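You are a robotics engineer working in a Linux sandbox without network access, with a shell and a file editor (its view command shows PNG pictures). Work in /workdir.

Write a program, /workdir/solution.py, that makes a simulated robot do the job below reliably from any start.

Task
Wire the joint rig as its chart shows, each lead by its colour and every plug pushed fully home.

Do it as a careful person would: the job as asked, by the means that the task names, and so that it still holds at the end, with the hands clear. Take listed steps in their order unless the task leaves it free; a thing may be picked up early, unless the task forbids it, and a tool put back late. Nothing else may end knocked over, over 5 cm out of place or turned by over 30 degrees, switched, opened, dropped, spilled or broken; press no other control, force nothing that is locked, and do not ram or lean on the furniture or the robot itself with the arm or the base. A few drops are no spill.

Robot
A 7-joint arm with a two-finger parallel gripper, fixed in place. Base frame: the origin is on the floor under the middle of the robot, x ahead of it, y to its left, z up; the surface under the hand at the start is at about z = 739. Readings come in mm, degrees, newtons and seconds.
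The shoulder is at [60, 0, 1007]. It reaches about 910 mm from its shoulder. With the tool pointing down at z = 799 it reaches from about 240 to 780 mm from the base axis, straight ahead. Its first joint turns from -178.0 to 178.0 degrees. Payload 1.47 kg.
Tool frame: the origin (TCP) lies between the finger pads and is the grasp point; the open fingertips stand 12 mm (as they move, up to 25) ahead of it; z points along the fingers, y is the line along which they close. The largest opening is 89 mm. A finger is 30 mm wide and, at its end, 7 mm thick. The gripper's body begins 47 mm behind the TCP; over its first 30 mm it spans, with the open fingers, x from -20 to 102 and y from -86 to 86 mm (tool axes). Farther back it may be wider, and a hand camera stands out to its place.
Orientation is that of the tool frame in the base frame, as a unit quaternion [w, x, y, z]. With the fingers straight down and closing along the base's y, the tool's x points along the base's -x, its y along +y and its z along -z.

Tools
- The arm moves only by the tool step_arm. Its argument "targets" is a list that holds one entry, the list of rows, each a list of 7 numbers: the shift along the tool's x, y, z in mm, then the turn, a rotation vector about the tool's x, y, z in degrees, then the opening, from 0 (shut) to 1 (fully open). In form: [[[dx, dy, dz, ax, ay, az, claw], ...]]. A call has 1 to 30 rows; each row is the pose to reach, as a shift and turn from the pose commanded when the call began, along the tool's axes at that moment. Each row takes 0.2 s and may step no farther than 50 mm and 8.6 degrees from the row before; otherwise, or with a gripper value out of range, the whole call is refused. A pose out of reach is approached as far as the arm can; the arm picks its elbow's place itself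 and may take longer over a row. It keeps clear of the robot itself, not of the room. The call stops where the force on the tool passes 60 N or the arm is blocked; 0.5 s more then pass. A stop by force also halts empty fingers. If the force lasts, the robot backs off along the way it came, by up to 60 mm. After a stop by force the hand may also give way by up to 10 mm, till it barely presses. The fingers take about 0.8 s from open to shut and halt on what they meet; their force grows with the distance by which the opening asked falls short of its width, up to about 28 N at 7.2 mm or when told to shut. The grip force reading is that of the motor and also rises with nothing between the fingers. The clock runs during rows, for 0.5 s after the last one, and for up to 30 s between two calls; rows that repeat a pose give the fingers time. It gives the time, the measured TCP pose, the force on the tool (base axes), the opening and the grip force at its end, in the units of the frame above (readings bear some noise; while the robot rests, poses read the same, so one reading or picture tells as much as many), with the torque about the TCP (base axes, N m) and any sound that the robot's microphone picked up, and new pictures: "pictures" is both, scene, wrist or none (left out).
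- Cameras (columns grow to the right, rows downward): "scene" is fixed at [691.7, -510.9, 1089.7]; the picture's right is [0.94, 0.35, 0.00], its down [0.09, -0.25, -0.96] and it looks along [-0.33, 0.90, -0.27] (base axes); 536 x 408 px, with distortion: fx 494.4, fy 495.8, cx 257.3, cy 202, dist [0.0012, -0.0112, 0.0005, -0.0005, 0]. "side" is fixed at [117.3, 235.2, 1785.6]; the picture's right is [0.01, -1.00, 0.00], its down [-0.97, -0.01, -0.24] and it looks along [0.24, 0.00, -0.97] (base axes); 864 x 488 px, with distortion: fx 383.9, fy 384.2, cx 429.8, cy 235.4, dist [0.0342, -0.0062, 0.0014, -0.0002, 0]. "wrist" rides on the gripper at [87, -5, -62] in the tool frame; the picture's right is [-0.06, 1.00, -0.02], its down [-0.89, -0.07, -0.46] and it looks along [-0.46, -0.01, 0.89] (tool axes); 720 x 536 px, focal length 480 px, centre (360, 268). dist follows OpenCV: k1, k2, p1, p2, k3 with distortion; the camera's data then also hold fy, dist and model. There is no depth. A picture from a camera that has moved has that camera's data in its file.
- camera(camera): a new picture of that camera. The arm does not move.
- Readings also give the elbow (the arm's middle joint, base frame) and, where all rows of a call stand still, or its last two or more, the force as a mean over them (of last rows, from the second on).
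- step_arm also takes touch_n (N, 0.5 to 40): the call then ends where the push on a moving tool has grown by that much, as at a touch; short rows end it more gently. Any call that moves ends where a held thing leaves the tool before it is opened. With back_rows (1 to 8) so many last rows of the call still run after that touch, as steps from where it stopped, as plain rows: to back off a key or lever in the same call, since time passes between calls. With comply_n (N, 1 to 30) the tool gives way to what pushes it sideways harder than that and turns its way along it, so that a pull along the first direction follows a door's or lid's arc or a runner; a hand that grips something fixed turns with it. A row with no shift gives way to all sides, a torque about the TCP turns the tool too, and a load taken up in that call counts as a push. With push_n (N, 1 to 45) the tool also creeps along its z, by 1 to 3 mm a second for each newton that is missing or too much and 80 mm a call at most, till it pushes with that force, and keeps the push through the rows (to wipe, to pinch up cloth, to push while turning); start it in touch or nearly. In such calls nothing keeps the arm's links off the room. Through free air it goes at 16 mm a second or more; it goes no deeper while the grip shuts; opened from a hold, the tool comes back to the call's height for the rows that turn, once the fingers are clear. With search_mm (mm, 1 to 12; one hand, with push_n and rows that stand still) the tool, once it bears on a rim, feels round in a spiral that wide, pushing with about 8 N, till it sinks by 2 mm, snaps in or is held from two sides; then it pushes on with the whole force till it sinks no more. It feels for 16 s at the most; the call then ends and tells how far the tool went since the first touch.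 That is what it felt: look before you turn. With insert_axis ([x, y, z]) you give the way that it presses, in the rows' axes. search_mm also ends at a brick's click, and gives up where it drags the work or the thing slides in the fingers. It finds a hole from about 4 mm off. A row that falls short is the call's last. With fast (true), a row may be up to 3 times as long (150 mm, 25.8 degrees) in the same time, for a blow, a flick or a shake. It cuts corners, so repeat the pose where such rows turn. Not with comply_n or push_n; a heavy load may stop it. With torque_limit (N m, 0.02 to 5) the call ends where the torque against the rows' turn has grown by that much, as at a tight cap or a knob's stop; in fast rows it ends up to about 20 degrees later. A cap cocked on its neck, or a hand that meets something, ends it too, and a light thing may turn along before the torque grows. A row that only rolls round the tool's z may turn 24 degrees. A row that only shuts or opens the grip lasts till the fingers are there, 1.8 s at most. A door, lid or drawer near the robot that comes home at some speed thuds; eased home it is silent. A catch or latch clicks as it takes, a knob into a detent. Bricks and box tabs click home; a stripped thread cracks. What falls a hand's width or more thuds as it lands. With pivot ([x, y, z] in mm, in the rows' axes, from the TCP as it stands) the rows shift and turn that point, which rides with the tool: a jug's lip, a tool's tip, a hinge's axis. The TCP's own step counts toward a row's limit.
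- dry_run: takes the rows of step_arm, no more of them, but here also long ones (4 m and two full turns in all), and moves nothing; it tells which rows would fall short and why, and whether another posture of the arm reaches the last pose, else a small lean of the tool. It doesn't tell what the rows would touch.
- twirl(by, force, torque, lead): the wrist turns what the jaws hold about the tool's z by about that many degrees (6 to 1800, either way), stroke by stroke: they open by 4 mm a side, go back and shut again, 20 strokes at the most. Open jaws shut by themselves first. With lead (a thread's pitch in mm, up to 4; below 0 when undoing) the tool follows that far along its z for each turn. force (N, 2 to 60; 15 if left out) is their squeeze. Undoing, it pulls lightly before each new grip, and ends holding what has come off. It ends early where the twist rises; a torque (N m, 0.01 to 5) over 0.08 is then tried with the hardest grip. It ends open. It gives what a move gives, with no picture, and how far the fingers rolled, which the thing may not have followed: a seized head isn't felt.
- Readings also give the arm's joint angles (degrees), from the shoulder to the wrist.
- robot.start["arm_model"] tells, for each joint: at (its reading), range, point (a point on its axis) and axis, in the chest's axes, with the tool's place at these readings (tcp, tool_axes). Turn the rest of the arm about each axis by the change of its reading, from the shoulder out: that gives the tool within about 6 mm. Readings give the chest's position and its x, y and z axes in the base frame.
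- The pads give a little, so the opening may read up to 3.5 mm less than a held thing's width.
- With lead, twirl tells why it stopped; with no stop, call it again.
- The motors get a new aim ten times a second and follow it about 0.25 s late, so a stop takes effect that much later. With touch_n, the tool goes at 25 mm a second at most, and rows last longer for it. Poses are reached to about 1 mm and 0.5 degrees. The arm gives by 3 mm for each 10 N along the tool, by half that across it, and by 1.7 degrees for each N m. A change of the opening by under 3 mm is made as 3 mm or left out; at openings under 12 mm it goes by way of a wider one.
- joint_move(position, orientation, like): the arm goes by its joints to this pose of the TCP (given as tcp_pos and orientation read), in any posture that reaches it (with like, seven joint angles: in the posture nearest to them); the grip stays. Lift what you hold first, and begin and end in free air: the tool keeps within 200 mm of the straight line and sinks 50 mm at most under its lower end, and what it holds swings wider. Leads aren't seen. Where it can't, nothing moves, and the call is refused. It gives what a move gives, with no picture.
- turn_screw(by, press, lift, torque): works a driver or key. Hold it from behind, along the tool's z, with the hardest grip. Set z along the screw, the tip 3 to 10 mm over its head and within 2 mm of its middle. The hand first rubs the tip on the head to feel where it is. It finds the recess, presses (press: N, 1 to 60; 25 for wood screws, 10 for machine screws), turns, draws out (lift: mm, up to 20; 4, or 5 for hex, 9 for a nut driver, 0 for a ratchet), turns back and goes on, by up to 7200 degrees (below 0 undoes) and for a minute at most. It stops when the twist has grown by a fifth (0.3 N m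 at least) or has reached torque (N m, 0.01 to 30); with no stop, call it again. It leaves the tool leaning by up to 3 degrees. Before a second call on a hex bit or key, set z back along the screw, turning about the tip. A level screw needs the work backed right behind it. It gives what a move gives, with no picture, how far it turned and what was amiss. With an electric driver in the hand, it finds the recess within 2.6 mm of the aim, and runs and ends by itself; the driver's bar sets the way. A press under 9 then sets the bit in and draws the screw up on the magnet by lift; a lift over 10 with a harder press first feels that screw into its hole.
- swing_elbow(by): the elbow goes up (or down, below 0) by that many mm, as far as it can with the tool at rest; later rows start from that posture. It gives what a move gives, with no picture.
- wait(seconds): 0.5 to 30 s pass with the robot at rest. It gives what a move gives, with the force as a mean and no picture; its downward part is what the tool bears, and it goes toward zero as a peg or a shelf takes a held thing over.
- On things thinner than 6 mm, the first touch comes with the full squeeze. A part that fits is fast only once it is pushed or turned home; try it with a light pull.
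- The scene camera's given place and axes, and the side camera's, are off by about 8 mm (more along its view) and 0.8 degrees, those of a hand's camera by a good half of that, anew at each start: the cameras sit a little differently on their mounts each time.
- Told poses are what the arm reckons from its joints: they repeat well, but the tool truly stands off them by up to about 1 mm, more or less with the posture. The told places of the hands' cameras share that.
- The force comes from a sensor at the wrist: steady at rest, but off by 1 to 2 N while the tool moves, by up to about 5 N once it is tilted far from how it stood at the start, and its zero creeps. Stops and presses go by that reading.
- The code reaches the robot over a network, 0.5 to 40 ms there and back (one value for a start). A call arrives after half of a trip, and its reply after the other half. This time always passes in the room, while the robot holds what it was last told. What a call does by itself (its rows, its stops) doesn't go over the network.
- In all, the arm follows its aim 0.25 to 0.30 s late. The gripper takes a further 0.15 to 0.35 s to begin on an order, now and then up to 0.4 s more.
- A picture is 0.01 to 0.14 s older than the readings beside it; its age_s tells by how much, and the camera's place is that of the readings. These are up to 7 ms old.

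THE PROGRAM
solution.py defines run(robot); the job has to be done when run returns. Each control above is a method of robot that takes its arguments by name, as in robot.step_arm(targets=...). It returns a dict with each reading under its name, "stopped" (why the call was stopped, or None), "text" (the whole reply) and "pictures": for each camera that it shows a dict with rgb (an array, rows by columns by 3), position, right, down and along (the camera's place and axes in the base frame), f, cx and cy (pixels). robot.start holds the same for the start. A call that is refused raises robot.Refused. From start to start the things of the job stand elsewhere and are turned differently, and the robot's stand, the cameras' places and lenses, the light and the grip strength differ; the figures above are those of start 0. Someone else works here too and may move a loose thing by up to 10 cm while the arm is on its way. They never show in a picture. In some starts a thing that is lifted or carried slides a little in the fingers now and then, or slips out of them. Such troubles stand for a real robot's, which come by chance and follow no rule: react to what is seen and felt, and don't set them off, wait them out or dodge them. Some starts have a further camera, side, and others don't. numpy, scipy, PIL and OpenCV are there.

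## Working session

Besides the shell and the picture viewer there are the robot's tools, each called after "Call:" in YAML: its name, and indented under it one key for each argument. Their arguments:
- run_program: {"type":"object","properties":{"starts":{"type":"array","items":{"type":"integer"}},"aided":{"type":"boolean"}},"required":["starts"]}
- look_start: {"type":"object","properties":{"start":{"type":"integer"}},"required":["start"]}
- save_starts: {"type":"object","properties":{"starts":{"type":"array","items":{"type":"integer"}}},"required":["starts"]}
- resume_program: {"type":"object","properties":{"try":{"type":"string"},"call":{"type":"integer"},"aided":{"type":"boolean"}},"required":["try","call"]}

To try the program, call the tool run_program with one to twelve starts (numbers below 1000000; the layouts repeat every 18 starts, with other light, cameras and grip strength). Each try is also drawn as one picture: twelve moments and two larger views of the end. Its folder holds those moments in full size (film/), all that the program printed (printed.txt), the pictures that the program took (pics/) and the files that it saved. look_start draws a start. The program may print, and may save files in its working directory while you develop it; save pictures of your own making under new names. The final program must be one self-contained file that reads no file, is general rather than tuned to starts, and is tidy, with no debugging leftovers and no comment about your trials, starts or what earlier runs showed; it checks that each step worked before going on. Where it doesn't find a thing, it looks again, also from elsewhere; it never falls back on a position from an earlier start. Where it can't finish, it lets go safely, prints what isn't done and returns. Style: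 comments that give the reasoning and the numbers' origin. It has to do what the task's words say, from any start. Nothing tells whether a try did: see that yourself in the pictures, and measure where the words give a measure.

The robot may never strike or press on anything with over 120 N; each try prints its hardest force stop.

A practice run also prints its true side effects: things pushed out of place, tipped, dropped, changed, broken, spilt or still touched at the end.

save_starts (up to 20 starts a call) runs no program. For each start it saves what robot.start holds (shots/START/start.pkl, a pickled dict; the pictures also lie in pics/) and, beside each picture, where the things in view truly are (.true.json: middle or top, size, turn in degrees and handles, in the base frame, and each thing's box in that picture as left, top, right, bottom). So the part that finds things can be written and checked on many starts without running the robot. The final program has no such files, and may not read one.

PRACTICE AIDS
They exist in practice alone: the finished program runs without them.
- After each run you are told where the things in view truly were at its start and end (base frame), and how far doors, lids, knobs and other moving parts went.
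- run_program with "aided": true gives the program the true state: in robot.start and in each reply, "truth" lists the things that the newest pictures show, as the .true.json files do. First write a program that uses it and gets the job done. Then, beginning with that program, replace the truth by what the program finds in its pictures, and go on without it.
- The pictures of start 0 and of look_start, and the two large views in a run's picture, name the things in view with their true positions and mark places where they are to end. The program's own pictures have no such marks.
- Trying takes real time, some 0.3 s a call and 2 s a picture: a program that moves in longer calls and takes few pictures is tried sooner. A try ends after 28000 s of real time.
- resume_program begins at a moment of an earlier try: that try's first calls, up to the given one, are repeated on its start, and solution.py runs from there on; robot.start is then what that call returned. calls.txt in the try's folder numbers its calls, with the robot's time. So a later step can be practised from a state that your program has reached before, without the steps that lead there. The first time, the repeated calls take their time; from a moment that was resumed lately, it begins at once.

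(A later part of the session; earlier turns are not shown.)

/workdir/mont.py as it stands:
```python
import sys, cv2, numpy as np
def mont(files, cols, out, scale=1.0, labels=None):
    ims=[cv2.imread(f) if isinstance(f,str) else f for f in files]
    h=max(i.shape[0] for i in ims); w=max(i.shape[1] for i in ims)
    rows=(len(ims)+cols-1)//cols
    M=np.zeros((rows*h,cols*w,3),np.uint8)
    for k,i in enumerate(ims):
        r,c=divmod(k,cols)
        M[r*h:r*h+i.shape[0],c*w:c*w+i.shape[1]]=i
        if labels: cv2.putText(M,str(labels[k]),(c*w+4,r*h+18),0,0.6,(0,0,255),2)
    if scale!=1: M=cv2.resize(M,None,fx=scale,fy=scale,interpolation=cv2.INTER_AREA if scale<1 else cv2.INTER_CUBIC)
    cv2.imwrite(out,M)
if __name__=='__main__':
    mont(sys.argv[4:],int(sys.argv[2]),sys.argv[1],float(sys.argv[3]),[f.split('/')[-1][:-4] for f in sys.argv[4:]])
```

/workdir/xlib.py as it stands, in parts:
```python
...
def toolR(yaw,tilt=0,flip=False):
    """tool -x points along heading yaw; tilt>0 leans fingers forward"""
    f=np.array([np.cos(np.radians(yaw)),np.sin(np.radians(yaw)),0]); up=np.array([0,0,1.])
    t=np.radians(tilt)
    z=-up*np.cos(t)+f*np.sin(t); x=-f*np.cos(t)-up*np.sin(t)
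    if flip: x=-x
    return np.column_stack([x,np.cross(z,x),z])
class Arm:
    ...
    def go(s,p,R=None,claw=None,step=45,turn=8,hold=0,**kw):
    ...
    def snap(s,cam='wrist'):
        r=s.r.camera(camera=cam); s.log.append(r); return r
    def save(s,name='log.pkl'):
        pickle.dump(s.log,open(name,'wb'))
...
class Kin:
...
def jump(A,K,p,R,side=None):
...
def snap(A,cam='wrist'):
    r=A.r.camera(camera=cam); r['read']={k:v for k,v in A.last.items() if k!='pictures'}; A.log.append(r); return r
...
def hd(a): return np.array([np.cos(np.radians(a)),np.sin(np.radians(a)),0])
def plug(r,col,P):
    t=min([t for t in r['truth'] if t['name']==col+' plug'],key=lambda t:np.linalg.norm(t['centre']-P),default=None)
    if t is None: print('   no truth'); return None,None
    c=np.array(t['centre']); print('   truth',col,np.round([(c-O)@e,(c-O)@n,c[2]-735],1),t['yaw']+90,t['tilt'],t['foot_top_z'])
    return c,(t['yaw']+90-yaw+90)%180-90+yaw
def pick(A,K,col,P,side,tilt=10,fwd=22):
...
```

Call:
run_program:
  starts: [2]
  aided: true

```text
start 2: the program ran to its end; ended at 50 s after 40 calls; force stops 0; side effects: none; picture: runs/007_start2/film.png
truly, at the start (base frame, mm): black lead middle [99.0, 564.0, 741.0]; black plug middle [100.0, 680.0, 743.0], turned -23.0 degrees; black plug middle [170.0, 675.0, 743.0], turned -17.0 degrees; yellow lead middle [118.0, 526.0, 738.0]; yellow plug middle [234.0, 594.0, 743.0], turned -78.0 degrees; yellow plug middle [242.0, 503.0, 743.0], turned -78.0 degrees; blue lead middle [209.0, 370.0, 738.0]; blue plug middle [321.0, 426.0, 743.0], turned -89.0 degrees; blue plug middle [338.0, 331.0, 743.0], turned -89.0 degrees; orange lead middle [468.0, 69.0, 738.0]; orange plug middle [540.0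, 187.0, 743.0], turned -47.0 degrees; orange plug middle [589.0, 95.0, 743.0], turned -48.0 degrees; green lead middle [377.0, 211.0, 738.0]; green plug middle [420.0, 343.0, 743.0], turned -34.0 degrees; green plug middle [490.0, 260.0, 743.0], turned -32.0 degrees
truly, at the end (base frame, mm): black lead middle [102.0, 559.0, 740.0]; black plug middle [100.0, 680.0, 743.0], turned -23.0 degrees; black plug middle [168.0, 668.0, 743.0], turned -14.0 degrees; yellow lead middle [175.0, 514.0, 747.0]; yellow plug middle [235.0, 594.0, 743.0], turned -79.0 degrees; yellow plug middle [314.0, 556.0, 775.0], turned -49.0 degrees; blue lead middle [209.0, 370.0, 738.0]; blue plug middle [321.0, 426.0, 743.0], turned -89.0 degrees; blue plug middle [338.0, 331.0, 743.0], turned -89.0 degrees; orange lead middle [468.0, 69.0, 738.0]; orange plug middle [540.0, 187.0, 743.0], turned -47.0 degrees; orange plug middle [589.0, 95.0, 743.0], turned -48.0 degrees; green lead middle [461.0, 185.0, 747.0]; green plug middle [426.0, 340.0, 743.0], turned -7.0 degrees; green plug middle [613.0, 214.0, 775.0], turned -49.0 degrees
15.2] err [ 0.1  0.2 -0.4] [ 0.04 -0.11 -0.  ] F [0.1, 0.3, 0.1] w 26.9 t 24.7 
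   truth yellow [225.5 -98.    8. ] 12.0 90 [735.0, 751.0]
jump [229.3 500.3 862.4] like [  94.   16.  -21.  117.   -4.   43. -115.] 0.0 got [89.8, 16.0, -16.5, 117.2, -6.0, 43.0, -113.6] err [-0.1  0.4  0.2] [0.   0.31 0.25] t 30.7 None
go [229.3 500.3 802.4] err [ 0.4 -0.2  0.2] [-0.   -0.15 -0.34] F [-0.4, 0.2, -0.1] w 26.9 t 32.7 
go [229.3 500.3 762.4] err [ 0.6 -0.6 -0.2] [-0.   -0.15 -0.34] F [0.2, 0.2, -0.2] w 26.9 t 34.7 
go [229.3 500.3 762.4] err [ 0.6 -0.6 -0.2] [-0.   -0.15 -0.34] F [0.4, 0.3, -0.1] w 16.0 t 36.1 
27.7
   truth yellow [226.3 -98.7   8. ] 12.0 90 [735.0, 751.0]
go [229.3 500.3 794.4] err [ 0.7 -0.4  0.1] [ 0.13 -0.26 -0.23] F [0.0, 0.2, -0.4] w 16.0 t 37.5 
   truth yellow [226.3 -98.7  40. ] 12.0 90 [767.0, 783.0]
go [278.4 523.7 794.4] err [ 0.3 -0.3 -0.2] [ 0.32 -0.3  -0.07] F [-0.3, 0.3, 0.0] w 16.0 t 40.0 
   truth yellow [234.9 -45.   40. ] 41.0 90 [767.0, 783.0]
go [291.9 535.6 794.4] err [ 0.1 -0.8  0.4] [ 0.32 -0.3  -0.07] F [-0.2, 0.2, -0.1] w 16.0 t 41.8 
   truth yellow [234.5 -27.3  40. ] 41.0 90 [767.0, 783.0]
go [291.9 535.6 794.4] err [13.3 13.   0.6] [0.71 1.31 0.04] F [-0.8, -0.7, 0.0] w 16.0 t 46.1 stopped in row 4: it sank and bears again, or is held from two sides; the commanded pose is now the measured one
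time: 46.1
tcp_pos: [305.2, 548.6, 795.0]
orientation: [0.073, -0.351, 0.933, 0.021]
contact_force: [-0.8, -0.7, 0.0]
mean force: [-5.67, -5.24, 1.81]
wrist_torque: [-0.05, 0.04, 0.0]
gripper_width: 16.0
grasp_force: 27.5
joint angles: [72.2, 32.7, -5.8, 104.2, -2.3, 35.7, -151.9]
elbow: [127.1, 190.9, 1224.9]
joints allow a turn about the tool's z of: [260.0, -50.0]
the tool went since the first touch: [3.6, 3.7, 0.6]
chest position: [-0.0, -0.1, 1006.9]
chest axes: [[1.0, -0.0001, 0.0], [0.0001, 1.0, 0.0], [0.0, 0.0, 1.0]]
heard: snap
stopped in row 4: it sank and bears again, or is held from two sides; the commanded pose is now the measured one
rel [-1.   1.6  0.6]
   truth yellow [233.3  -8.9  40. ] 41.0 89 [766.0, 784.0]
go [305.2 548.6 795. ] err [ 0.2 -0.1 -1. ] [0.01 0.01 0.15] F [0.1, 0.2, -0.2] w 26.9 t 47.3 
   truth yellow [233.3  -8.9  40. ] 41.0 90 [767.0, 783.0]
go [305.2 548.6 855. ] err [ 0.1 -0.1 -0.7] [0.01 0.01 0.15] F [-0.3, 0.5, -0.5] w 26.9 t 49.3 
   truth yellow [233.3  -8.9  40. ] 41.0 90 [767.0, 783.0]
go [267.7 515.6 915. ] err [ 0.1  0.6 -0.4] [-0.07 -0.15  0.01] F [0.0, 0.2, -0.1] w 26.9 t 50.5
```

```bash
cd /workdir && head -42 runs/007_start2/printed.txt | grep -vE "^(chest|elbow|orient|joint|tcp_pos|time)" | cut -c1-190; python3 mont.py v/a.png 3 0.8 $(ls runs/007_start2/pics/*wrist.png | sed -n '2p;4p;6,10p;15p;19p')
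```

```text
   truth green [571.8 -72.3   8. ] 58.0 90 [735.0, 751.0]
jump [483.4 249.4 862.4] like [ 16.   7.  14. 130.   6.  35. 147.] 0.0 got [17.7, 7.2, 11.5, 129.8, 5.8, 34.6, 146.7] err [ 0.1  0.  -0. ] [0.03 0.03 0.23] t 5.5 None
go [483.4 249.4 802.4] err [-0.2 -0.4  0.4] [-0.05  0.14 -0.12] F [-0.2, 0.2, -0.1] w 26.5 t 7.5 
go [483.4 249.4 762.4] err [-0.1  0.3  0.1] [-0.05  0.14 -0.12] F [-0.2, -0.1, -0.1] w 26.5 t 9.5 
go [483.4 249.4 762.4] err [-0.1  0.2 -0. ] [-0.05  0.14 -0.12] F [0.1, -0.1, -0.1] w 16.0 t 10.9 
27.8
   truth green [571.  -71.6   8. ] 58.0 90 [735.0, 751.0]
go [483.4 249.4 794.4] err [-0.6  0.2  0.3] [-0.07  0.14 -0.27] F [0.1, 0.0, -0.5] w 16.0 t 12.3 
   truth green [571.  -71.6  40. ] 58.0 90 [767.0, 783.0]
go [578.5 182.6 794.4] err [0.3 0.3 0.1] [-0.08  0.05 -0.4 ] F [0.1, 0.0, -0.3] w 16.0 t 14.8 
   truth green [687.6 -43.6  40. ] 42.0 90 [767.0, 783.0]
go [592.  194.5 794.4] err [-0.1  0.3 -0. ] [-0.08  0.05 -0.4 ] F [0.1, 0.2, -0.4] w 16.0 t 16.6 
   truth green [687.9 -26.6  40. ] 42.0 90 [767.0, 783.0]
go [592.  194.5 794.4] err [11.9 11.2  0.8] [-0.4   1.38  0.29] F [-1.2, -1.1, -0.3] w 16.0 t 20.4 stopped in row 4: it sank and bears again, or is held from two sides; the commanded pose is
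contact_force: [-1.2, -1.1, -0.3]
mean force: [-6.08, -3.99, 1.92]
wrist_torque: [-0.07, -0.06, 0.0]
gripper_width: 16.0
grasp_force: 27.7
the tool went since the first touch: [3.3, 3.4, 0.7]
heard: snap
stopped in row 4: it sank and bears again, or is held from two sides; the commanded pose is now the measured one
rel [-0.5 -0.7  0.8]
   truth green [687.6 -10.3  40. ] 41.0 89 [766.0, 784.0]
go [603.9 205.7 795.2] err [-0.1  0.5 -1. ] [0. 0. 0.] F [-0.2, 0.1, -0.1] w 26.9 t 21.5 
   truth green [687.6 -10.3  40. ] 41.0 89 [766.0, 783.0]
go [603.9 205.7 855.2] err [ 0.2  0.1 -0.1] [ 0.11  0.04 -0.01] F [0.0, 0.4, 0.0] w 26.9 t 23.5 
   truth green [687.6 -10.3  40. ] 41.0 89 [766.0, 783.0]
go [566.4 172.7 915.2] err [ 0.1  0.2 -0.4] [ 0.04 -0.11 -0.  ] F [0.1, 0.3, 0.1] w 26.9 t 24.7 
   truth yellow [225.5 -98.    8. ] 12.0 90 [735.0, 751.0]
jump [229.3 500.3 862.4] like [  94.   16.  -21.  117.   -4.   43. -115.] 0.0 got [89.8, 16.0, -16.5, 117.2, -6.0, 43.0, -113.6] err [-0.1  0.4  0.2] [0.   0.31 0.25] t 30.7 None
go [229.3 500.3 802.4] err [ 0.4 -0.2  0.2] [-0.   -0.15 -0.34] F [-0.4, 0.2, -0.1] w 26.9 t 32.7 
go [229.3 500.3 762.4] err [ 0.6 -0.6 -0.2] [-0.   -0.15 -0.34] F [0.2, 0.2, -0.2] w 26.9 t 34.7 
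go [229.3 500.3 762.4] err [ 0.6 -0.6 -0.2] [-0.   -0.15 -0.34] F [0.4, 0.3, -0.1] w 16.0 t 36.1 
```

View /workdir/v/a.png

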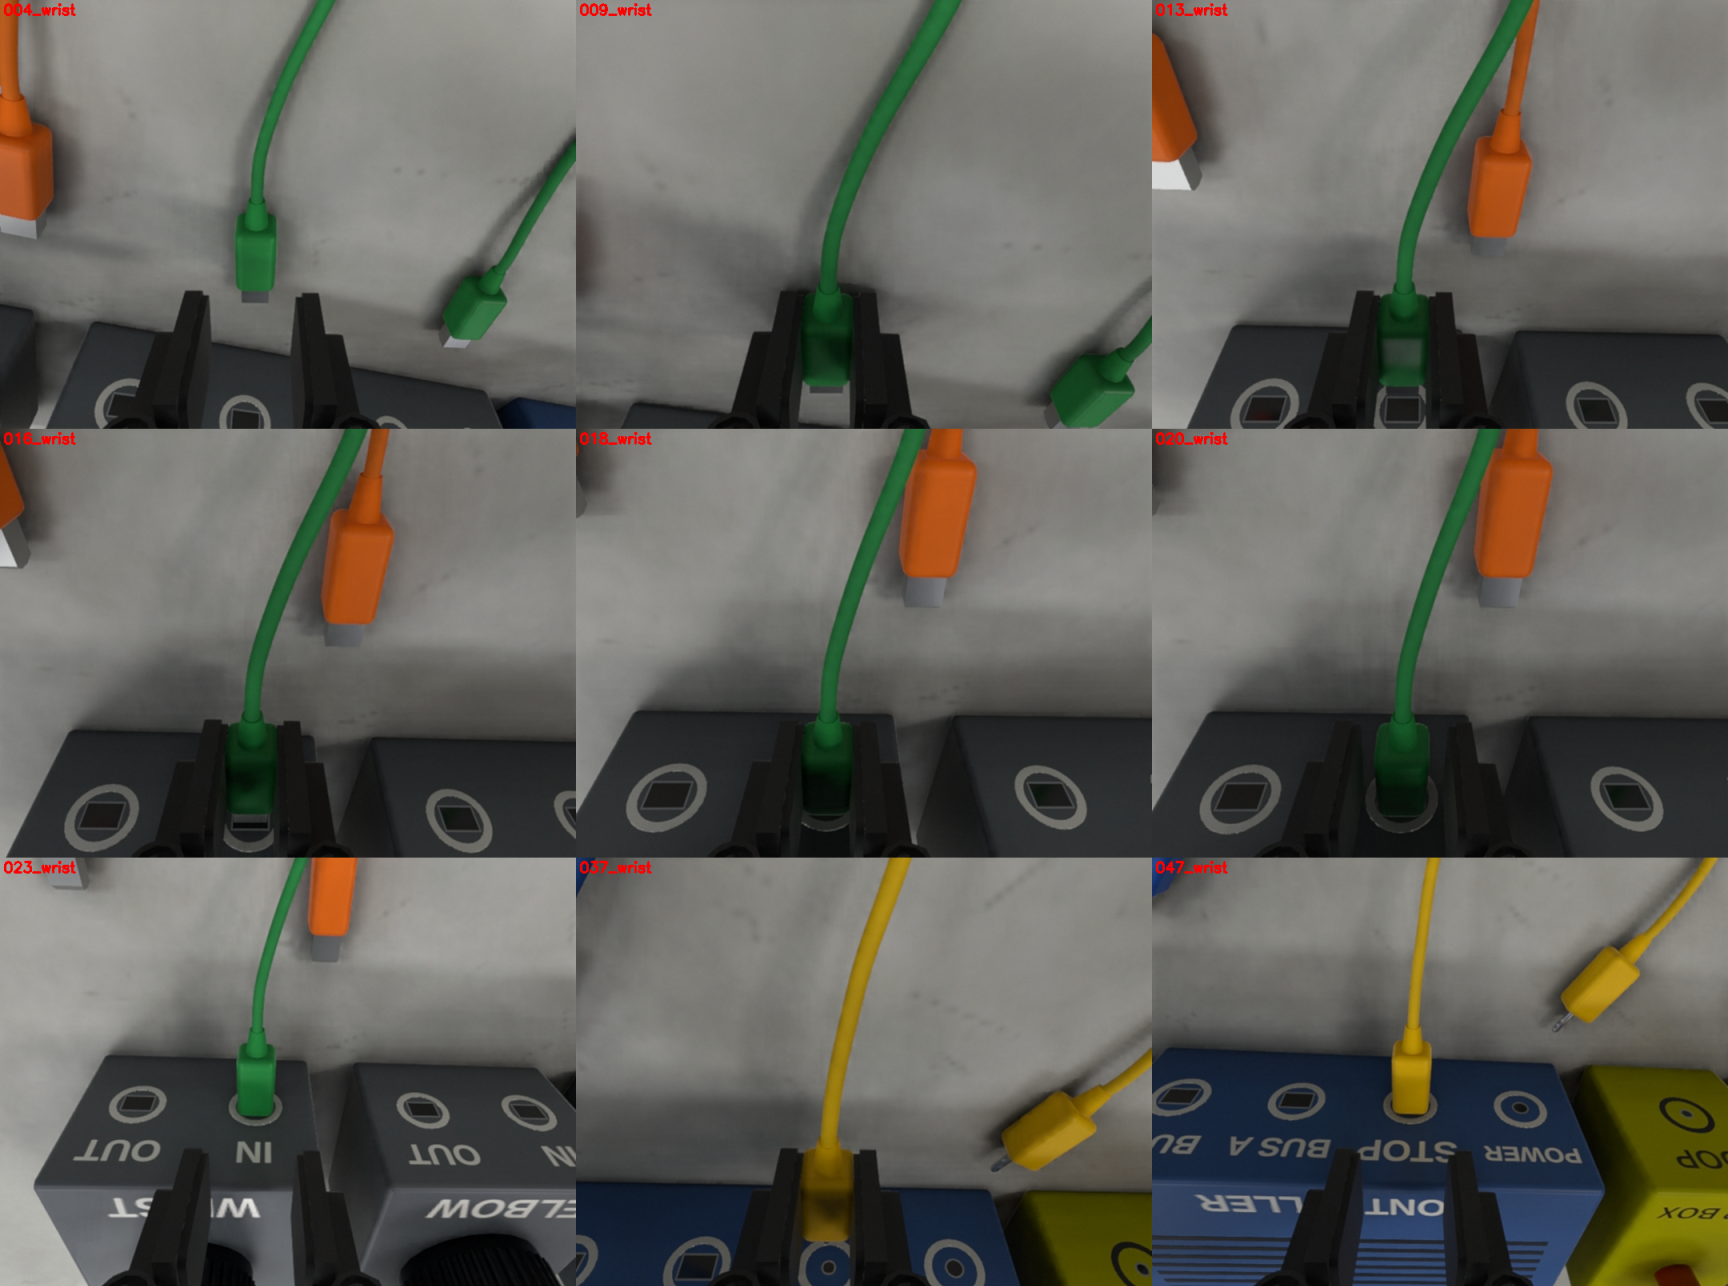

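```bash
cd /workdir && df -h . | tail -1; cat xlib.py > solution.py; cat >> solution.py <<'E'
def brief(r): return ' | '.join(l for l in r['text'].split('\n') if l.startswith(('mean','the tool','heard','stopped','contact')))[:260]
def run(robot):
    import time
    A=Arm(robot); K=Kin(robot.start); t0=time.time()
    for col,P,k,side,offs in [('green',[490,260,743],10,1,[(0,9,0,0),(2.5,-2,0,0)]),('green',[420,343,743],8,1,[(0,0,8,0)]),('yellow',[242,503,743],3,-1,[(2,2,0,0)]),('black',[100,680,743],0,-1,[(8,0,0,0),(-1.5,1,0,0)]),('blue',[321,426,743],5,-1,[(1,1,0,1)]),('blue',[338,331,743],6,-1,[(0,0,0,2)])]:
        print('=====',col,k,round(time.time()-t0))
        if k==8:
            A.r.start['truth']=A.log[-1]['truth']
        dz=pick(A,K,col,P,side,fwd=25)
        H=O+e*U[k]+up*(40+dz)-n*25
        for du,dh,dt,mode in offs:
            print('-- off',du,dh,dt,mode)
            R=toolR(yaw,10+dt); tip=n*38-up*dz; Hh=H+e*du+up*dh+tip-R@toolR(yaw,10).T@tip
            A.go(Hh-n*25,R,step=15,turn=4,hold=2)
            if mode==2:
                A.go(Hh-n*40+up*30); break
            A.go(Hh-n*17,step=5,hold=2)
            if mode==0: r=A.go(A.p,hold=3,push_n=35,search_mm=4,insert_axis=[*map(float,A.R.T@n)]); print(brief(r))
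            else:
                for d in range(-14,5,2): r=A.go(Hh+n*d,step=1); print(brief(r))
            print('rel',np.round([(A.p-H)@a for a in (e,n,up)],1)); plug(snap(A),col,H)
        A.go(A.p,claw=0.3)
        A.go(A.p+up*60,step=10); plug(snap(A),col,H)
        A.go(A.p+up*60-n*50)
    print(r.keys())
    A.save()
E
```

```text
/dev/vda        252G  1.7G   80G   3% /
```

Call:
run_program:
  starts: [2]
  aided: true

```text
start 2: the program ran to its end; ended at 171 s after 117 calls; force stops 0; side effects: none; picture: runs/008_start2/film.png
truly, at the start (base frame, mm): black lead middle [99.0, 564.0, 741.0]; black plug middle [100.0, 680.0, 743.0], turned -23.0 degrees; black plug middle [170.0, 675.0, 743.0], turned -17.0 degrees; yellow lead middle [118.0, 526.0, 738.0]; yellow plug middle [234.0, 594.0, 743.0], turned -78.0 degrees; yellow plug middle [242.0, 503.0, 743.0], turned -78.0 degrees; blue lead middle [209.0, 370.0, 738.0]; blue plug middle [321.0, 426.0, 743.0], turned -89.0 degrees; blue plug middle [338.0, 331.0, 743.0], turned -89.0 degrees; orange lead middle [468.0, 69.0, 738.0]; orange plug middle [540.0, 187.0, 743.0], turned -47.0 degrees; orange plug middle [589.0, 95.0, 743.0], turned -48.0 degrees; green lead middle [377.0, 211.0, 738.0]; green plug middle [420.0, 343.0, 743.0], turned -34.0 degrees; green plug middle [490.0, 260.0, 743.0], turned -32.0 degrees
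truly, at the end (base frame, mm): black lead middle [91.0, 623.0, 747.0]; black plug middle [158.0, 730.0, 775.0], turned -49.0 degrees; black plug middle [191.0, 682.0, 743.0], turned -39.0 degrees; yellow lead middle [194.0, 493.0, 747.0]; yellow plug middle [239.0, 605.0, 743.0], turned -46.0 degrees; yellow plug middle [314.0, 556.0, 775.0], turned -49.0 degrees; blue lead middle [271.0, 380.0, 747.0]; blue plug middle [383.0, 477.0, 775.0], turned -49.0 degrees; blue plug middle [385.0, 323.0, 743.0], turned -93.0 degrees; orange lead middle [468.0, 69.0, 738.0]; orange plug middle [540.0, 187.0, 743.0], turned -47.0 degrees; orange plug middle [589.0, 95.0, 743.0], turned -48.0 degrees; green lead middle [478.0, 190.0, 755.0]; green plug middle [524.0, 316.0, 775.0], turned -49.0 degrees; green plug middle [613.0, 214.0, 775.0], turned -49.0 degrees
 -2.8, 0.6] w 16.0 t 146.7 
contact_force: [-6.0, -2.8, 0.6]
go [371.8 465.9 795.4] err [-4.2 -1.7 -0.8] [ 0.33  0.32 -0.18] F [-7.2, -4.4, 1.6] w 16.0 t 147.6 
contact_force: [-7.2, -4.4, 1.6]
go [373.3 467.3 795.4] err [-4.1 -2.  -0.9] [ 0.29  0.43 -0.17] F [-7.6, -4.5, 1.6] w 16.0 t 148.6 
contact_force: [-7.6, -4.5, 1.6]
go [374.8 468.6 795.4] err [-3.9 -1.6 -0.7] [ 0.39  0.47 -0.18] F [-7.4, -4.6, 1.6] w 16.0 t 149.6 
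contact_force: [-7.4, -4.6, 1.6] | heard: snap
rel [1. 4. 1.]
   truth blue [338.2  -9.3  40. ] 41.0 89 [767.0, 783.0]
go [374.8 468.6 795.4] err [-3.9 -1.6 -0.6] [ 0.39  0.47 -0.18] F [-0.1, 0.5, 0.1] w 26.9 t 151.4 
go [374.8 468.6 855.4] err [-0.2  0.2  0.8] [0.09 0.09 0.31] F [-0.2, 0.6, -0.3] w 26.9 t 153.3 
   truth blue [338.2  -9.3  40. ] 41.0 89 [767.0, 783.0]
go [337.3 435.6 915.4] err [-0.8  0.5  0.8] [0.09 0.09 0.31] F [0.0, 0.3, 0.2] w 26.9 t 154.4 
===== blue 6 166
   truth blue [ 418.1 -139.5    8. ] 1.0 90 [735.0, 751.0]
jump [322.5 330.7 862.4] like [  40.   -3.   14.  141.  -12.   37. -117.] 0.0 got [39.5, -3.6, 14.9, 141.5, -12.3, 36.7, -116.8] err [-0.4 -0.6  0.5] [ 0.22 -0.1   0.18] t 156.1 None
go [322.5 330.7 802.4] err [ 0.2  0.9 -0.6] [-0.05  0.36 -0.26] F [-0.2, 0.4, -0.5] w 26.9 t 158.0 
go [322.5 330.7 762.4] err [0.6 1.9 2.8] [ 0.05  0.25 -0.39] F [-1.8, -1.2, 7.9] w 27.3 t 160.0 
go [322.5 330.7 762.4] err [1.5 0.6 2.3] [-0.28  0.24 -0.24] F [-0.5, -2.3, 6.6] w 0.0 t 161.4 
20.4
   truth blue [ 455.9 -110.2   10. ] -5.0 96 [735.0, 755.0]
go [322.5 330.7 794.4] err [-0.   0.9 -0.5] [-0.52  0.35 -0.34] F [-0.1, 0.3, -0.4] w 0.0 t 162.8 
   truth blue [ 455.1 -109.5    8. ] -3.0 90 [735.0, 751.0]
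-- off 0 0 0 2
go [405.3 390.  794.4] err [ 0.3  1.1 -0.2] [-0.24  0.22 -0.02] F [0.1, 0.6, -0.3] w 0.0 t 166.0 
go [394.  380.1 824.4] err [ 0.3  0.6 -1. ] [-0.18 -0.24 -0.03] F [-0.2, 0.8, 0.2] w 0.0 t 166.8 
go [394.  380.1 824.4] err [-0.1  0.9 -0.8] [-0.33 -0.18 -0.01] F [-0.1, 0.3, -0.2] w 26.9 t 167.9 
go [394.  380.1 884.4] err [ 0.4  1.  -0.2] [-0.33 -0.18 -0.01] F [-0.2, 0.6, -0.7] w 26.9 t 169.7 
   truth blue [338.2  -9.3  40. ] 41.0 90 [767.0, 783.0]
go [356.5 347.1 944.4] err [ 0.3  0.4 -0.8] [-0.34 -0.18 -0.16] F [-0.1, 0.6, -0.6] w 26.9 t 170.8 
dict_keys(['stopped', 'text', 'time', 'tcp_pos', 'orientation', 'contact_force', 'wrist_torque', 'gripper_width', 'grasp_force', 'joint angles', 'elbow', "joints allow a turn about the tool's z of", 'chest position', 'chest axes', 'heard', 'truth', 'pictures'])
```

```bash
cd /workdir; grep -vE "^(go|jump|27)" runs/008_start2/printed.txt | cut -c1-260
```

```text
===== green 10 0
   truth green [571.8 -72.3   8. ] 58.0 90 [735.0, 751.0]
   truth green [571.  -71.6   8. ] 58.0 90 [735.0, 751.0]
   truth green [570.4 -72.4  39. ] 58.0 90 [766.0, 782.0]
-- off 0 9 0 0
contact_force: [-1.4, -0.4, -1.1] | mean force: [-6.67, -5.05, 0.35] | the tool went since the first touch: [9.8, 9.1, -5.5] | heard: snap | stopped in row 4: it sank and bears again, or is held from two sides; the commanded pose is now the measured one
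rel [-0.3 -0.4  1.3]
   truth green [687.6 -10.3  40. ] 41.0 88 [766.0, 784.0]
-- off 2.5 -2 0 0
contact_force: [-2.4, -0.3, -0.5] | mean force: [-7.87, -4.84, 1.18] | the tool went since the first touch: [7.9, 10.9, 4.9] | heard: snap | stopped in row 4: it sank and bears again, or is held from two sides; the commanded pose is now the measured one
rel [-0.4 -0.4  0.9]
   truth green [687.6 -10.3  40. ] 41.0 88 [766.0, 784.0]
   truth green [687.6 -10.3  40. ] 41.0 89 [766.0, 783.0]
===== green 8 42
   truth green [470.  -65.4   8. ] 85.0 90 [735.0, 751.0]
   truth green [470.7 -64.6   8. ] 85.0 90 [735.0, 751.0]
   truth green [471.4 -65.3  40. ] 85.0 90 [767.0, 783.0]
-- off 0 0 8 0
contact_force: [-1.9, -1.3, 2.0] | mean force: [-7.7, -5.86, 1.91] | the tool went since the first touch: [9.6, 8.9, 5.3] | heard: snap | stopped in row 4: it sank and bears again, or is held from two sides; the commanded pose is now the measured one
rel [-0.7  0.1  0.4]
   truth green [552.2  -9.8  40. ] 41.0 90 [766.0, 783.0]
   truth green [552.2  -9.8  40. ] 41.0 90 [767.0, 783.0]
===== yellow 3 72
   truth yellow [225.5 -98.    8. ] 12.0 90 [735.0, 751.0]
   truth yellow [225.5 -98.    8. ] 12.0 90 [735.0, 751.0]
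   truth yellow [224.9 -98.7  39. ] 12.0 90 [766.0, 782.0]
-- off 2 2 0 0
contact_force: [-1.1, -0.9, -0.3] | mean force: [-6.21, -4.19, 0.1] | the tool went since the first touch: [4.0, 3.9, 0.9] | heard: snap | stopped in row 4: it sank and bears again, or is held from two sides; the commanded pose is now the measured one
rel [-0.8  1.6  1.8]
   truth yellow [233.3  -8.9  40. ] 41.0 88 [766.0, 784.0]
   truth yellow [233.3  -8.9  40. ] 41.0 90 [767.0, 783.0]
===== black 0 99
   truth black [ -1.2 -87.7   8. ] 67.0 90 [735.0, 751.0]
28.2
   truth black [ -0.5 -86.9   8. ] 67.0 90 [735.0, 751.0]
   truth black [ -0.5 -86.9  40. ] 67.0 90 [767.0, 783.0]
-- off 8 0 0 0
contact_force: [-0.8, -0.4, 0.0] | mean force: [-6.02, -5.08, 0.15] | the tool went since the first touch: [2.3, 12.3, 2.8] | heard: snap | stopped in row 4: it sank and bears again, or is held from two sides; the commanded pose is now the measured one
rel [-0.5 -0.3  1.6]
   truth black [ -0.4 -11.1  40. ] 41.0 88 [766.0, 784.0]
-- off -1.5 1 0 0
contact_force: [-0.5, -0.3, -0.1] | mean force: [-4.11, -6.91, 1.55] | the tool went since the first touch: [3.0, 3.3, 0.9] | heard: snap | stopped in row 4: it sank and bears again, or is held from two sides; the commanded pose is now the measured one
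rel [-1.3 -0.4  1. ]
   truth black [ -0.4 -11.1  40. ] 41.0 88 [766.0, 784.0]
   truth black [ -0.4 -11.1  40. ] 41.0 90 [766.0, 783.0]
===== blue 5 138
   truth blue [335.5 -89.5   8. ] 1.0 90 [735.0, 751.0]
   truth blue [336.3 -90.2   8. ] 1.0 90 [735.0, 751.0]
   truth blue [336.3 -90.2  39. ] 1.0 90 [766.0, 782.0]
-- off 1 1 0 1
contact_force: [-0.1, 0.4, -0.4]
contact_force: [-0.4, 0.1, -0.4]
contact_force: [-4.1, -3.1, 0.0]
contact_force: [-6.6, -5.7, 1.2]
contact_force: [-3.6, -0.1, -1.2]
contact_force: [-4.3, -1.0, -0.2]
contact_force: [-6.0, -2.8, 0.6]
contact_force: [-7.2, -4.4, 1.6]
contact_force: [-7.6, -4.5, 1.6]
contact_force: [-7.4, -4.6, 1.6] | heard: snap
rel [1. 4. 1.]
   truth blue [338.2  -9.3  40. ] 41.0 89 [767.0, 783.0]
   truth blue [338.2  -9.3  40. ] 41.0 89 [767.0, 783.0]
===== blue 6 166
   truth blue [ 418.1 -139.5    8. ] 1.0 90 [735.0, 751.0]
20.4
   truth blue [ 455.9 -110.2   10. ] -5.0 96 [735.0, 755.0]
   truth blue [ 455.1 -109.5    8. ] -3.0 90 [735.0, 751.0]
-- off 0 0 0 2
   truth blue [338.2  -9.3  40. ] 41.0 90 [767.0, 783.0]
dict_keys(['stopped', 'text', 'time', 'tcp_pos', 'orientation', 'contact_force', 'wrist_torque', 'gripper_width', 'grasp_force', 'joint angles', 'elbow', "joints allow a turn about the tool's z of", 'chest position', 'chest axes', 'heard', 'truth', 'pictures']
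```

```bash
cd /workdir && cat >> xlib.py <<'E'
def brief(r): return ' | '.join(l for l in r['text'].split('\n') if l.startswith(('mean','the tool','heard','stopped','contact')))[:260]
def tplug(r,col,P):
    t=min([t for t in r['truth'] if t['name']==col+' plug'],key=lambda t:np.linalg.norm(t['centre']-P))
    c=np.array(t['centre']); L=np.array([t for t in r['truth'] if t['name']==col+' lead'][0]['corners'])
    d=c-L[np.argmin(np.linalg.norm(L-c,axis=1))]; h=np.degrees(np.arctan2(d[1],d[0]))
    print('   truth',np.round([(c-O)@e,(c-O)@n,c[2]-735],1),'head',round(h),round(np.linalg.norm(d)),{k:v for k,v in t.items() if k not in('box','name','centre')})
    return c,h
def rx(a): return Rot.from_rotvec([np.radians(a),0,0]).as_matrix()
E
cat xlib.py > solution.py; cat >> solution.py <<'E'
def run(robot):
    A=Arm(robot); K=Kin(robot.start); col='orange'
    c,h=tplug(robot.start,col,np.array([589,95,743]))
    jump(A,K,c+up*120,toolR(h),1)
    for H in (32,55,90):
        T=c-hd(h)*15+up*17.5
        A.go(T+up*30,toolR(h),claw=0.3,hold=2); A.go(T,step=10); A.go(T,claw=0); A.go(T+up*H-n*10,toolR(h+15),step=20); A.go(A.p,claw=0.4); print('drop',H,brief(A.last))
        A.go(T+up*110); c,h=tplug(snap(A),col,c)
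    for i in range(2):
        G=c-hd(h)*40; R=toolR(h)@rx(-30); R2=toolR(h)@rx(35)
        G=G+up*2
        A.go(G+up*50-R[:,2]*21,R,claw=0.18,hold=2); A.go(G-R[:,2]*41,R,step=10); A.go(G-R[:,2]*21,R,step=3,touch_n=3); A.go(A.p,claw=0); snap(A)
        A.go(G+up*14-R[:,2]*21,R,step=10); A.go(G+up*14-R2[:,2]*21,R2,turn=5); tplug(snap(A),col,c); A.go(G+up*4-R2[:,2]*21,R2,step=3,touch_n=3); A.go(A.p,claw=0.18)
        A.go(A.p-R2[:,2]*30,step=10); A.go(G+up*90,toolR(h),claw=0.4); print('rolled',i); c,h=tplug(snap(A),col,c)
    T=c-hd(h)*15+up*17.5
    A.go(T+up*30,toolR(h),claw=0.3,hold=2); A.go(T,step=10); A.go(T,claw=0); A.go(T+up*32)
    H=O+e*U[11]+up*(40+17.5)-n*25
    A.go(H-n*25,toolR(yaw),step=15,hold=2)
    r=A.go(A.p,hold=3,push_n=25,search_mm=4,insert_axis=[*map(float,A.R.T@n)]); print(brief(r)); tplug(snap(A),col,H)
    A.go(A.p,claw=0.3); A.go(A.p+up*60,step=10); tplug(snap(A),col,H)
    A.save()
E
```

```text
(no output)
```

Call:
run_program:
  starts: [2]
  aided: true

```text
start 2: the program ran to its end; ended at 74 s after 58 calls; force stops 0; side effects: none; picture: runs/009_start2/film.png
truly, at the start (base frame, mm): black lead middle [99.0, 564.0, 741.0]; black plug middle [100.0, 680.0, 743.0], turned -23.0 degrees; black plug middle [170.0, 675.0, 743.0], turned -17.0 degrees; yellow lead middle [118.0, 526.0, 738.0]; yellow plug middle [234.0, 594.0, 743.0], turned -78.0 degrees; yellow plug middle [242.0, 503.0, 743.0], turned -78.0 degrees; blue lead middle [209.0, 370.0, 738.0]; blue plug middle [321.0, 426.0, 743.0], turned -89.0 degrees; blue plug middle [338.0, 331.0, 743.0], turned -89.0 degrees; orange lead middle [468.0, 69.0, 738.0]; orange plug middle [540.0, 187.0, 743.0], turned -47.0 degrees; orange plug middle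 [589.0, 95.0, 743.0], turned -48.0 degrees; green lead middle [377.0, 211.0, 738.0]; green plug middle [420.0, 343.0, 743.0], turned -34.0 degrees; green plug middle [490.0, 260.0, 743.0], turned -32.0 degrees
truly, at the end (base frame, mm): black lead middle [99.0, 564.0, 741.0]; black plug middle [100.0, 680.0, 743.0], turned -23.0 degrees; black plug middle [170.0, 675.0, 743.0], turned -17.0 degrees; yellow lead middle [118.0, 526.0, 738.0]; yellow plug middle [234.0, 594.0, 743.0], turned -78.0 degrees; yellow plug middle [242.0, 503.0, 743.0], turned -78.0 degrees; blue lead middle [209.0, 370.0, 738.0]; blue plug middle [321.0, 426.0, 743.0], turned -89.0 degrees; blue plug middle [338.0, 331.0, 743.0], turned -89.0 degrees; orange lead middle [527.0, 99.0, 747.0]; orange plug middle [544.0, 218.0, 743.0], turned -35.0 degrees; orange plug middle [649.0, 173.0, 775.0], turned -49.0 degrees; green lead middle [377.0, 211.0, 738.0]; green plug middle [420.0, 343.0, 743.0], turned -34.0 degrees; green plug middle [490.0, 260.0, 743.0], turned -32.0 degrees
0.5] err [ 0.7  0.1 -0.1] [ 0.03  0.11 -0.34] F [-0.3, 0.0, -0.1] w 16.4 t 47.0 
go [600.1  70.4 763.2] err [ 0.7 -0.2  0.1] [ 0.08  0.01 -0.37] F [0.3, 0.2, 1.4] w 16.4 t 49.1 
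go [600.1  70.4 763.2] err [ 0.4 -0.2 -0.1] [ 0.03  0.11 -0.34] F [-0.4, 0.2, 0.1] w 8.2 t 50.3 
go [600.1  70.4 777.2] err [ 0.3 -0.2 -0.3] [ 0.03  0.11 -0.34] F [0.0, 0.0, -0.4] w 8.2 t 51.3 
go [581.9  83.6 776.2] err [-0.3 -0.2  0.4] [ 0.17 -0.23 -0.16] F [-0.2, 0.0, -0.2] w 8.2 t 54.5 
   truth [769.8 -77.4  23. ] head 52 31 {'size': [16.0, 16.0, 45.0], 'yaw': -40.0, 'tilt': 91, 'foot_top_z': [747.0, 769.0]}
go [581.9  83.6 766.2] err [-0.2 -0.3  0.1] [ 0.14 -0.22 -0.11] F [0.1, 0.0, 0.1] w 8.2 t 55.9 
go [581.9  83.6 766.2] err [-0.2 -0.4  0.1] [ 0.14 -0.22 -0.11] F [0.1, 0.3, 0.1] w 15.6 t 57.0 
go [567.9  93.6 790.8] err [ 0.3 -0.5 -0.8] [ 0.14 -0.22 -0.11] F [0.1, 0.3, 0.0] w 15.6 t 58.4 
go [591.6  76.5 835. ] err [-0.3  0.8 -0.6] [ 0.2   0.36 -0.27] F [-0.2, 0.4, -0.4] w 35.5 t 60.0 
rolled 1
   truth [776.2 -77.7   8. ] head 50 30 {'size': [16.0, 16.0, 45.0], 'yaw': -39.0, 'tilt': 90, 'foot_top_z': [735.0, 751.0]}
go [611.4  91.4 790.5] err [ 0.4 -0.3 -0.1] [ 0.01  0.26 -0.13] F [-0.1, 0.2, -0.4] w 26.9 t 61.4 
go [611.4  91.4 760.5] err [-0.1 -0.5 -0.7] [ 0.01  0.26 -0.13] F [0.0, 0.3, 0.2] w 26.9 t 62.5 
go [611.4  91.4 760.5] err [-0.   0.5 -0.4] [ 0.01  0.26 -0.13] F [-0.1, 0.6, 0.3] w 16.0 t 63.9 
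go [611.4  91.4 792.5] err [-0.2 -0.2  0. ] [ 0.26 -0.01 -0.13] F [-0.2, 0.1, -0.1] w 16.0 t 64.7 
go [619.6 146.5 792.5] err [-0.2 -0.1 -0.2] [ 0.26 -0.03 -0.03] F [0.1, 0.2, -0.3] w 16.0 t 66.4 
go [619.6 146.5 792.5] err [18.1 16.8  0.1] [-1.06  1.19  0.12] F [-1.4, -0.5, -0.2] w 16.0 t 71.0 stopped in row 4: it sank and bears again, or is held from two sides; the commanded pose is now the measured one
contact_force: [-1.4, -0.5, -0.2] | mean force: [-6.47, -3.45, 1.8] | the tool went since the first touch: [4.4, 3.8, 0.6] | heard: snap | stopped in row 4: it sank and bears again, or is held from two sides; the commanded pose is now the measured one
   truth [742.1 -10.4  40. ] head 41 30 {'size': [16.0, 16.0, 45.0], 'yaw': -49.0, 'tilt': 89, 'foot_top_z': [766.0, 783.0]}
go [637.7 163.3 792.6] err [0.1 0.  0.1] [0. 0. 0.] F [-0.2, 0.2, -0.3] w 26.9 t 72.2 
go [637.7 163.3 852.6] err [ 0.4  0.2 -0.4] [0. 0. 0.] F [-0.2, 0.3, -0.2] w 26.9 t 74.1 
   truth [742.1 -10.4  40. ] head 41 30 {'size': [16.0, 16.0, 45.0], 'yaw': -49.0, 'tilt': 89, 'foot_top_z': [766.0, 783.0]}
```

```bash
cd /workdir; grep -vE "^(go|jump|27)" runs/009_start2/printed.txt | cut -c1-260;  python3 mont.py v/a.png 4 0.6 $(ls runs/009_start2/pics/*wrist.png | sed -n '2,13p')
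```

```text
   truth [ 761. -107.    8.] head 44 30 {'size': [16.0, 16.0, 45.0], 'yaw': -48.0, 'tilt': 90, 'foot_top_z': [735.0, 751.0]}
drop 32 contact_force: [-0.1, 0.0, -0.2] | mean force: [-0.15, 0.13, -0.2]
   truth [ 757.9 -101.5    8. ] head 46 30 {'size': [16.0, 16.0, 45.0], 'yaw': -44.0, 'tilt': 90, 'foot_top_z': [735.0, 751.0]}
drop 55 contact_force: [0.2, 0.3, -0.3] | mean force: [0.1, 0.21, -0.34] | heard: thud
   truth [ 758.5 -100.7    8. ] head 52 31 {'size': [16.0, 16.0, 45.0], 'yaw': -39.0, 'tilt': 90, 'foot_top_z': [735.0, 751.0]}
drop 90 contact_force: [-0.1, 0.5, 0.0] | mean force: [-0.2, 0.44, -0.18] | heard: thud
   truth [755.2 -81.8   8. ] head 61 31 {'size': [16.0, 16.0, 45.0], 'yaw': -30.0, 'tilt': 90, 'foot_top_z': [735.0, 751.0]}
   truth [757.3 -81.   22. ] head 59 31 {'size': [16.0, 16.0, 45.0], 'yaw': -31.0, 'tilt': 90, 'foot_top_z': [746.0, 767.0]}
rolled 0
   truth [767.7 -78.2   8. ] head 54 31 {'size': [16.0, 16.0, 45.0], 'yaw': -36.0, 'tilt': 90, 'foot_top_z': [735.0, 751.0]}
   truth [769.8 -77.4  23. ] head 52 31 {'size': [16.0, 16.0, 45.0], 'yaw': -40.0, 'tilt': 91, 'foot_top_z': [747.0, 769.0]}
rolled 1
   truth [776.2 -77.7   8. ] head 50 30 {'size': [16.0, 16.0, 45.0], 'yaw': -39.0, 'tilt': 90, 'foot_top_z': [735.0, 751.0]}
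contact_force: [-1.4, -0.5, -0.2] | mean force: [-6.47, -3.45, 1.8] | the tool went since the first touch: [4.4, 3.8, 0.6] | heard: snap | stopped in row 4: it sank and bears again, or is held from two sides; the commanded pose is now the measured one
   truth [742.1 -10.4  40. ] head 41 30 {'size': [16.0, 16.0, 45.0], 'yaw': -49.0, 'tilt': 89, 'foot_top_z': [766.0, 783.0]}
   truth [742.1 -10.4  40. ] head 41 30 {'size': [16.0, 16.0, 45.0], 'yaw': -49.0, 'tilt': 89, 'foot_top_z': [766.0, 783.0]}
```

View /workdir/v/a.png

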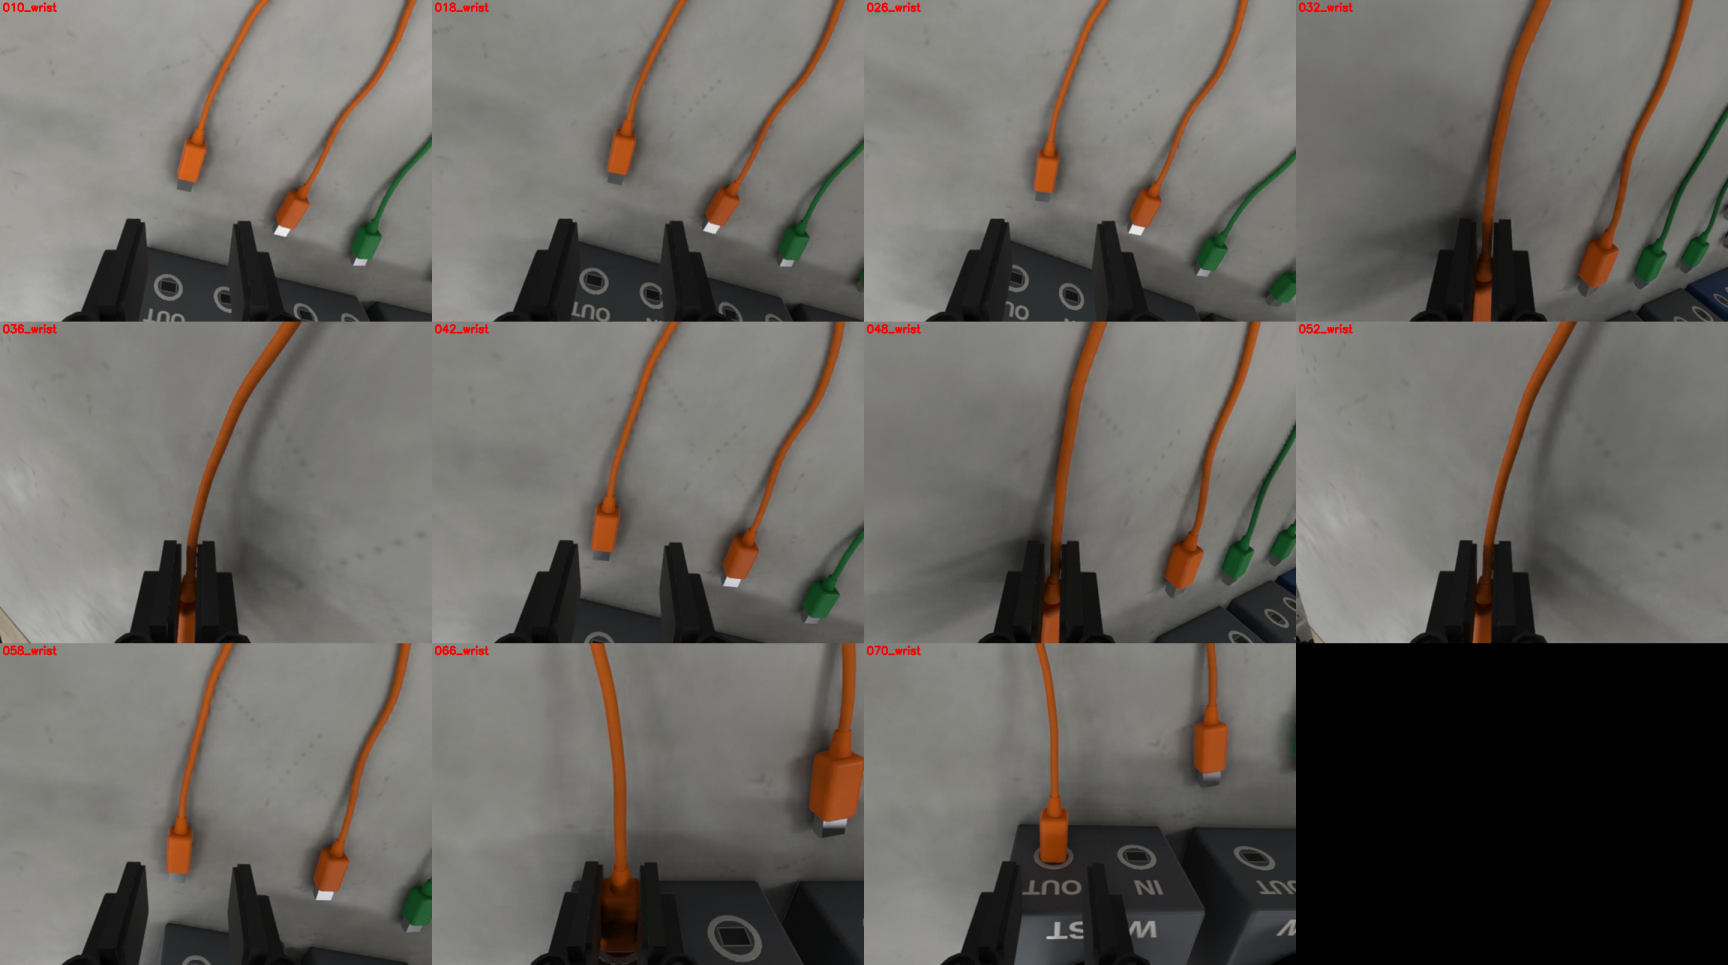

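```bash
cd /workdir && python3 -c "
from mont import *
c=[('026',300,290),('042',290,340),('058',300,345),('070',577,180),('066',660,240)]
mont([cv2.imread(f'runs/009_start2/pics/{f}_wrist.png')[y-90:y+90,x-55:x+55] for f,x,y in c],5,'v/a.png',3)
"
```

```text
(no output)
```

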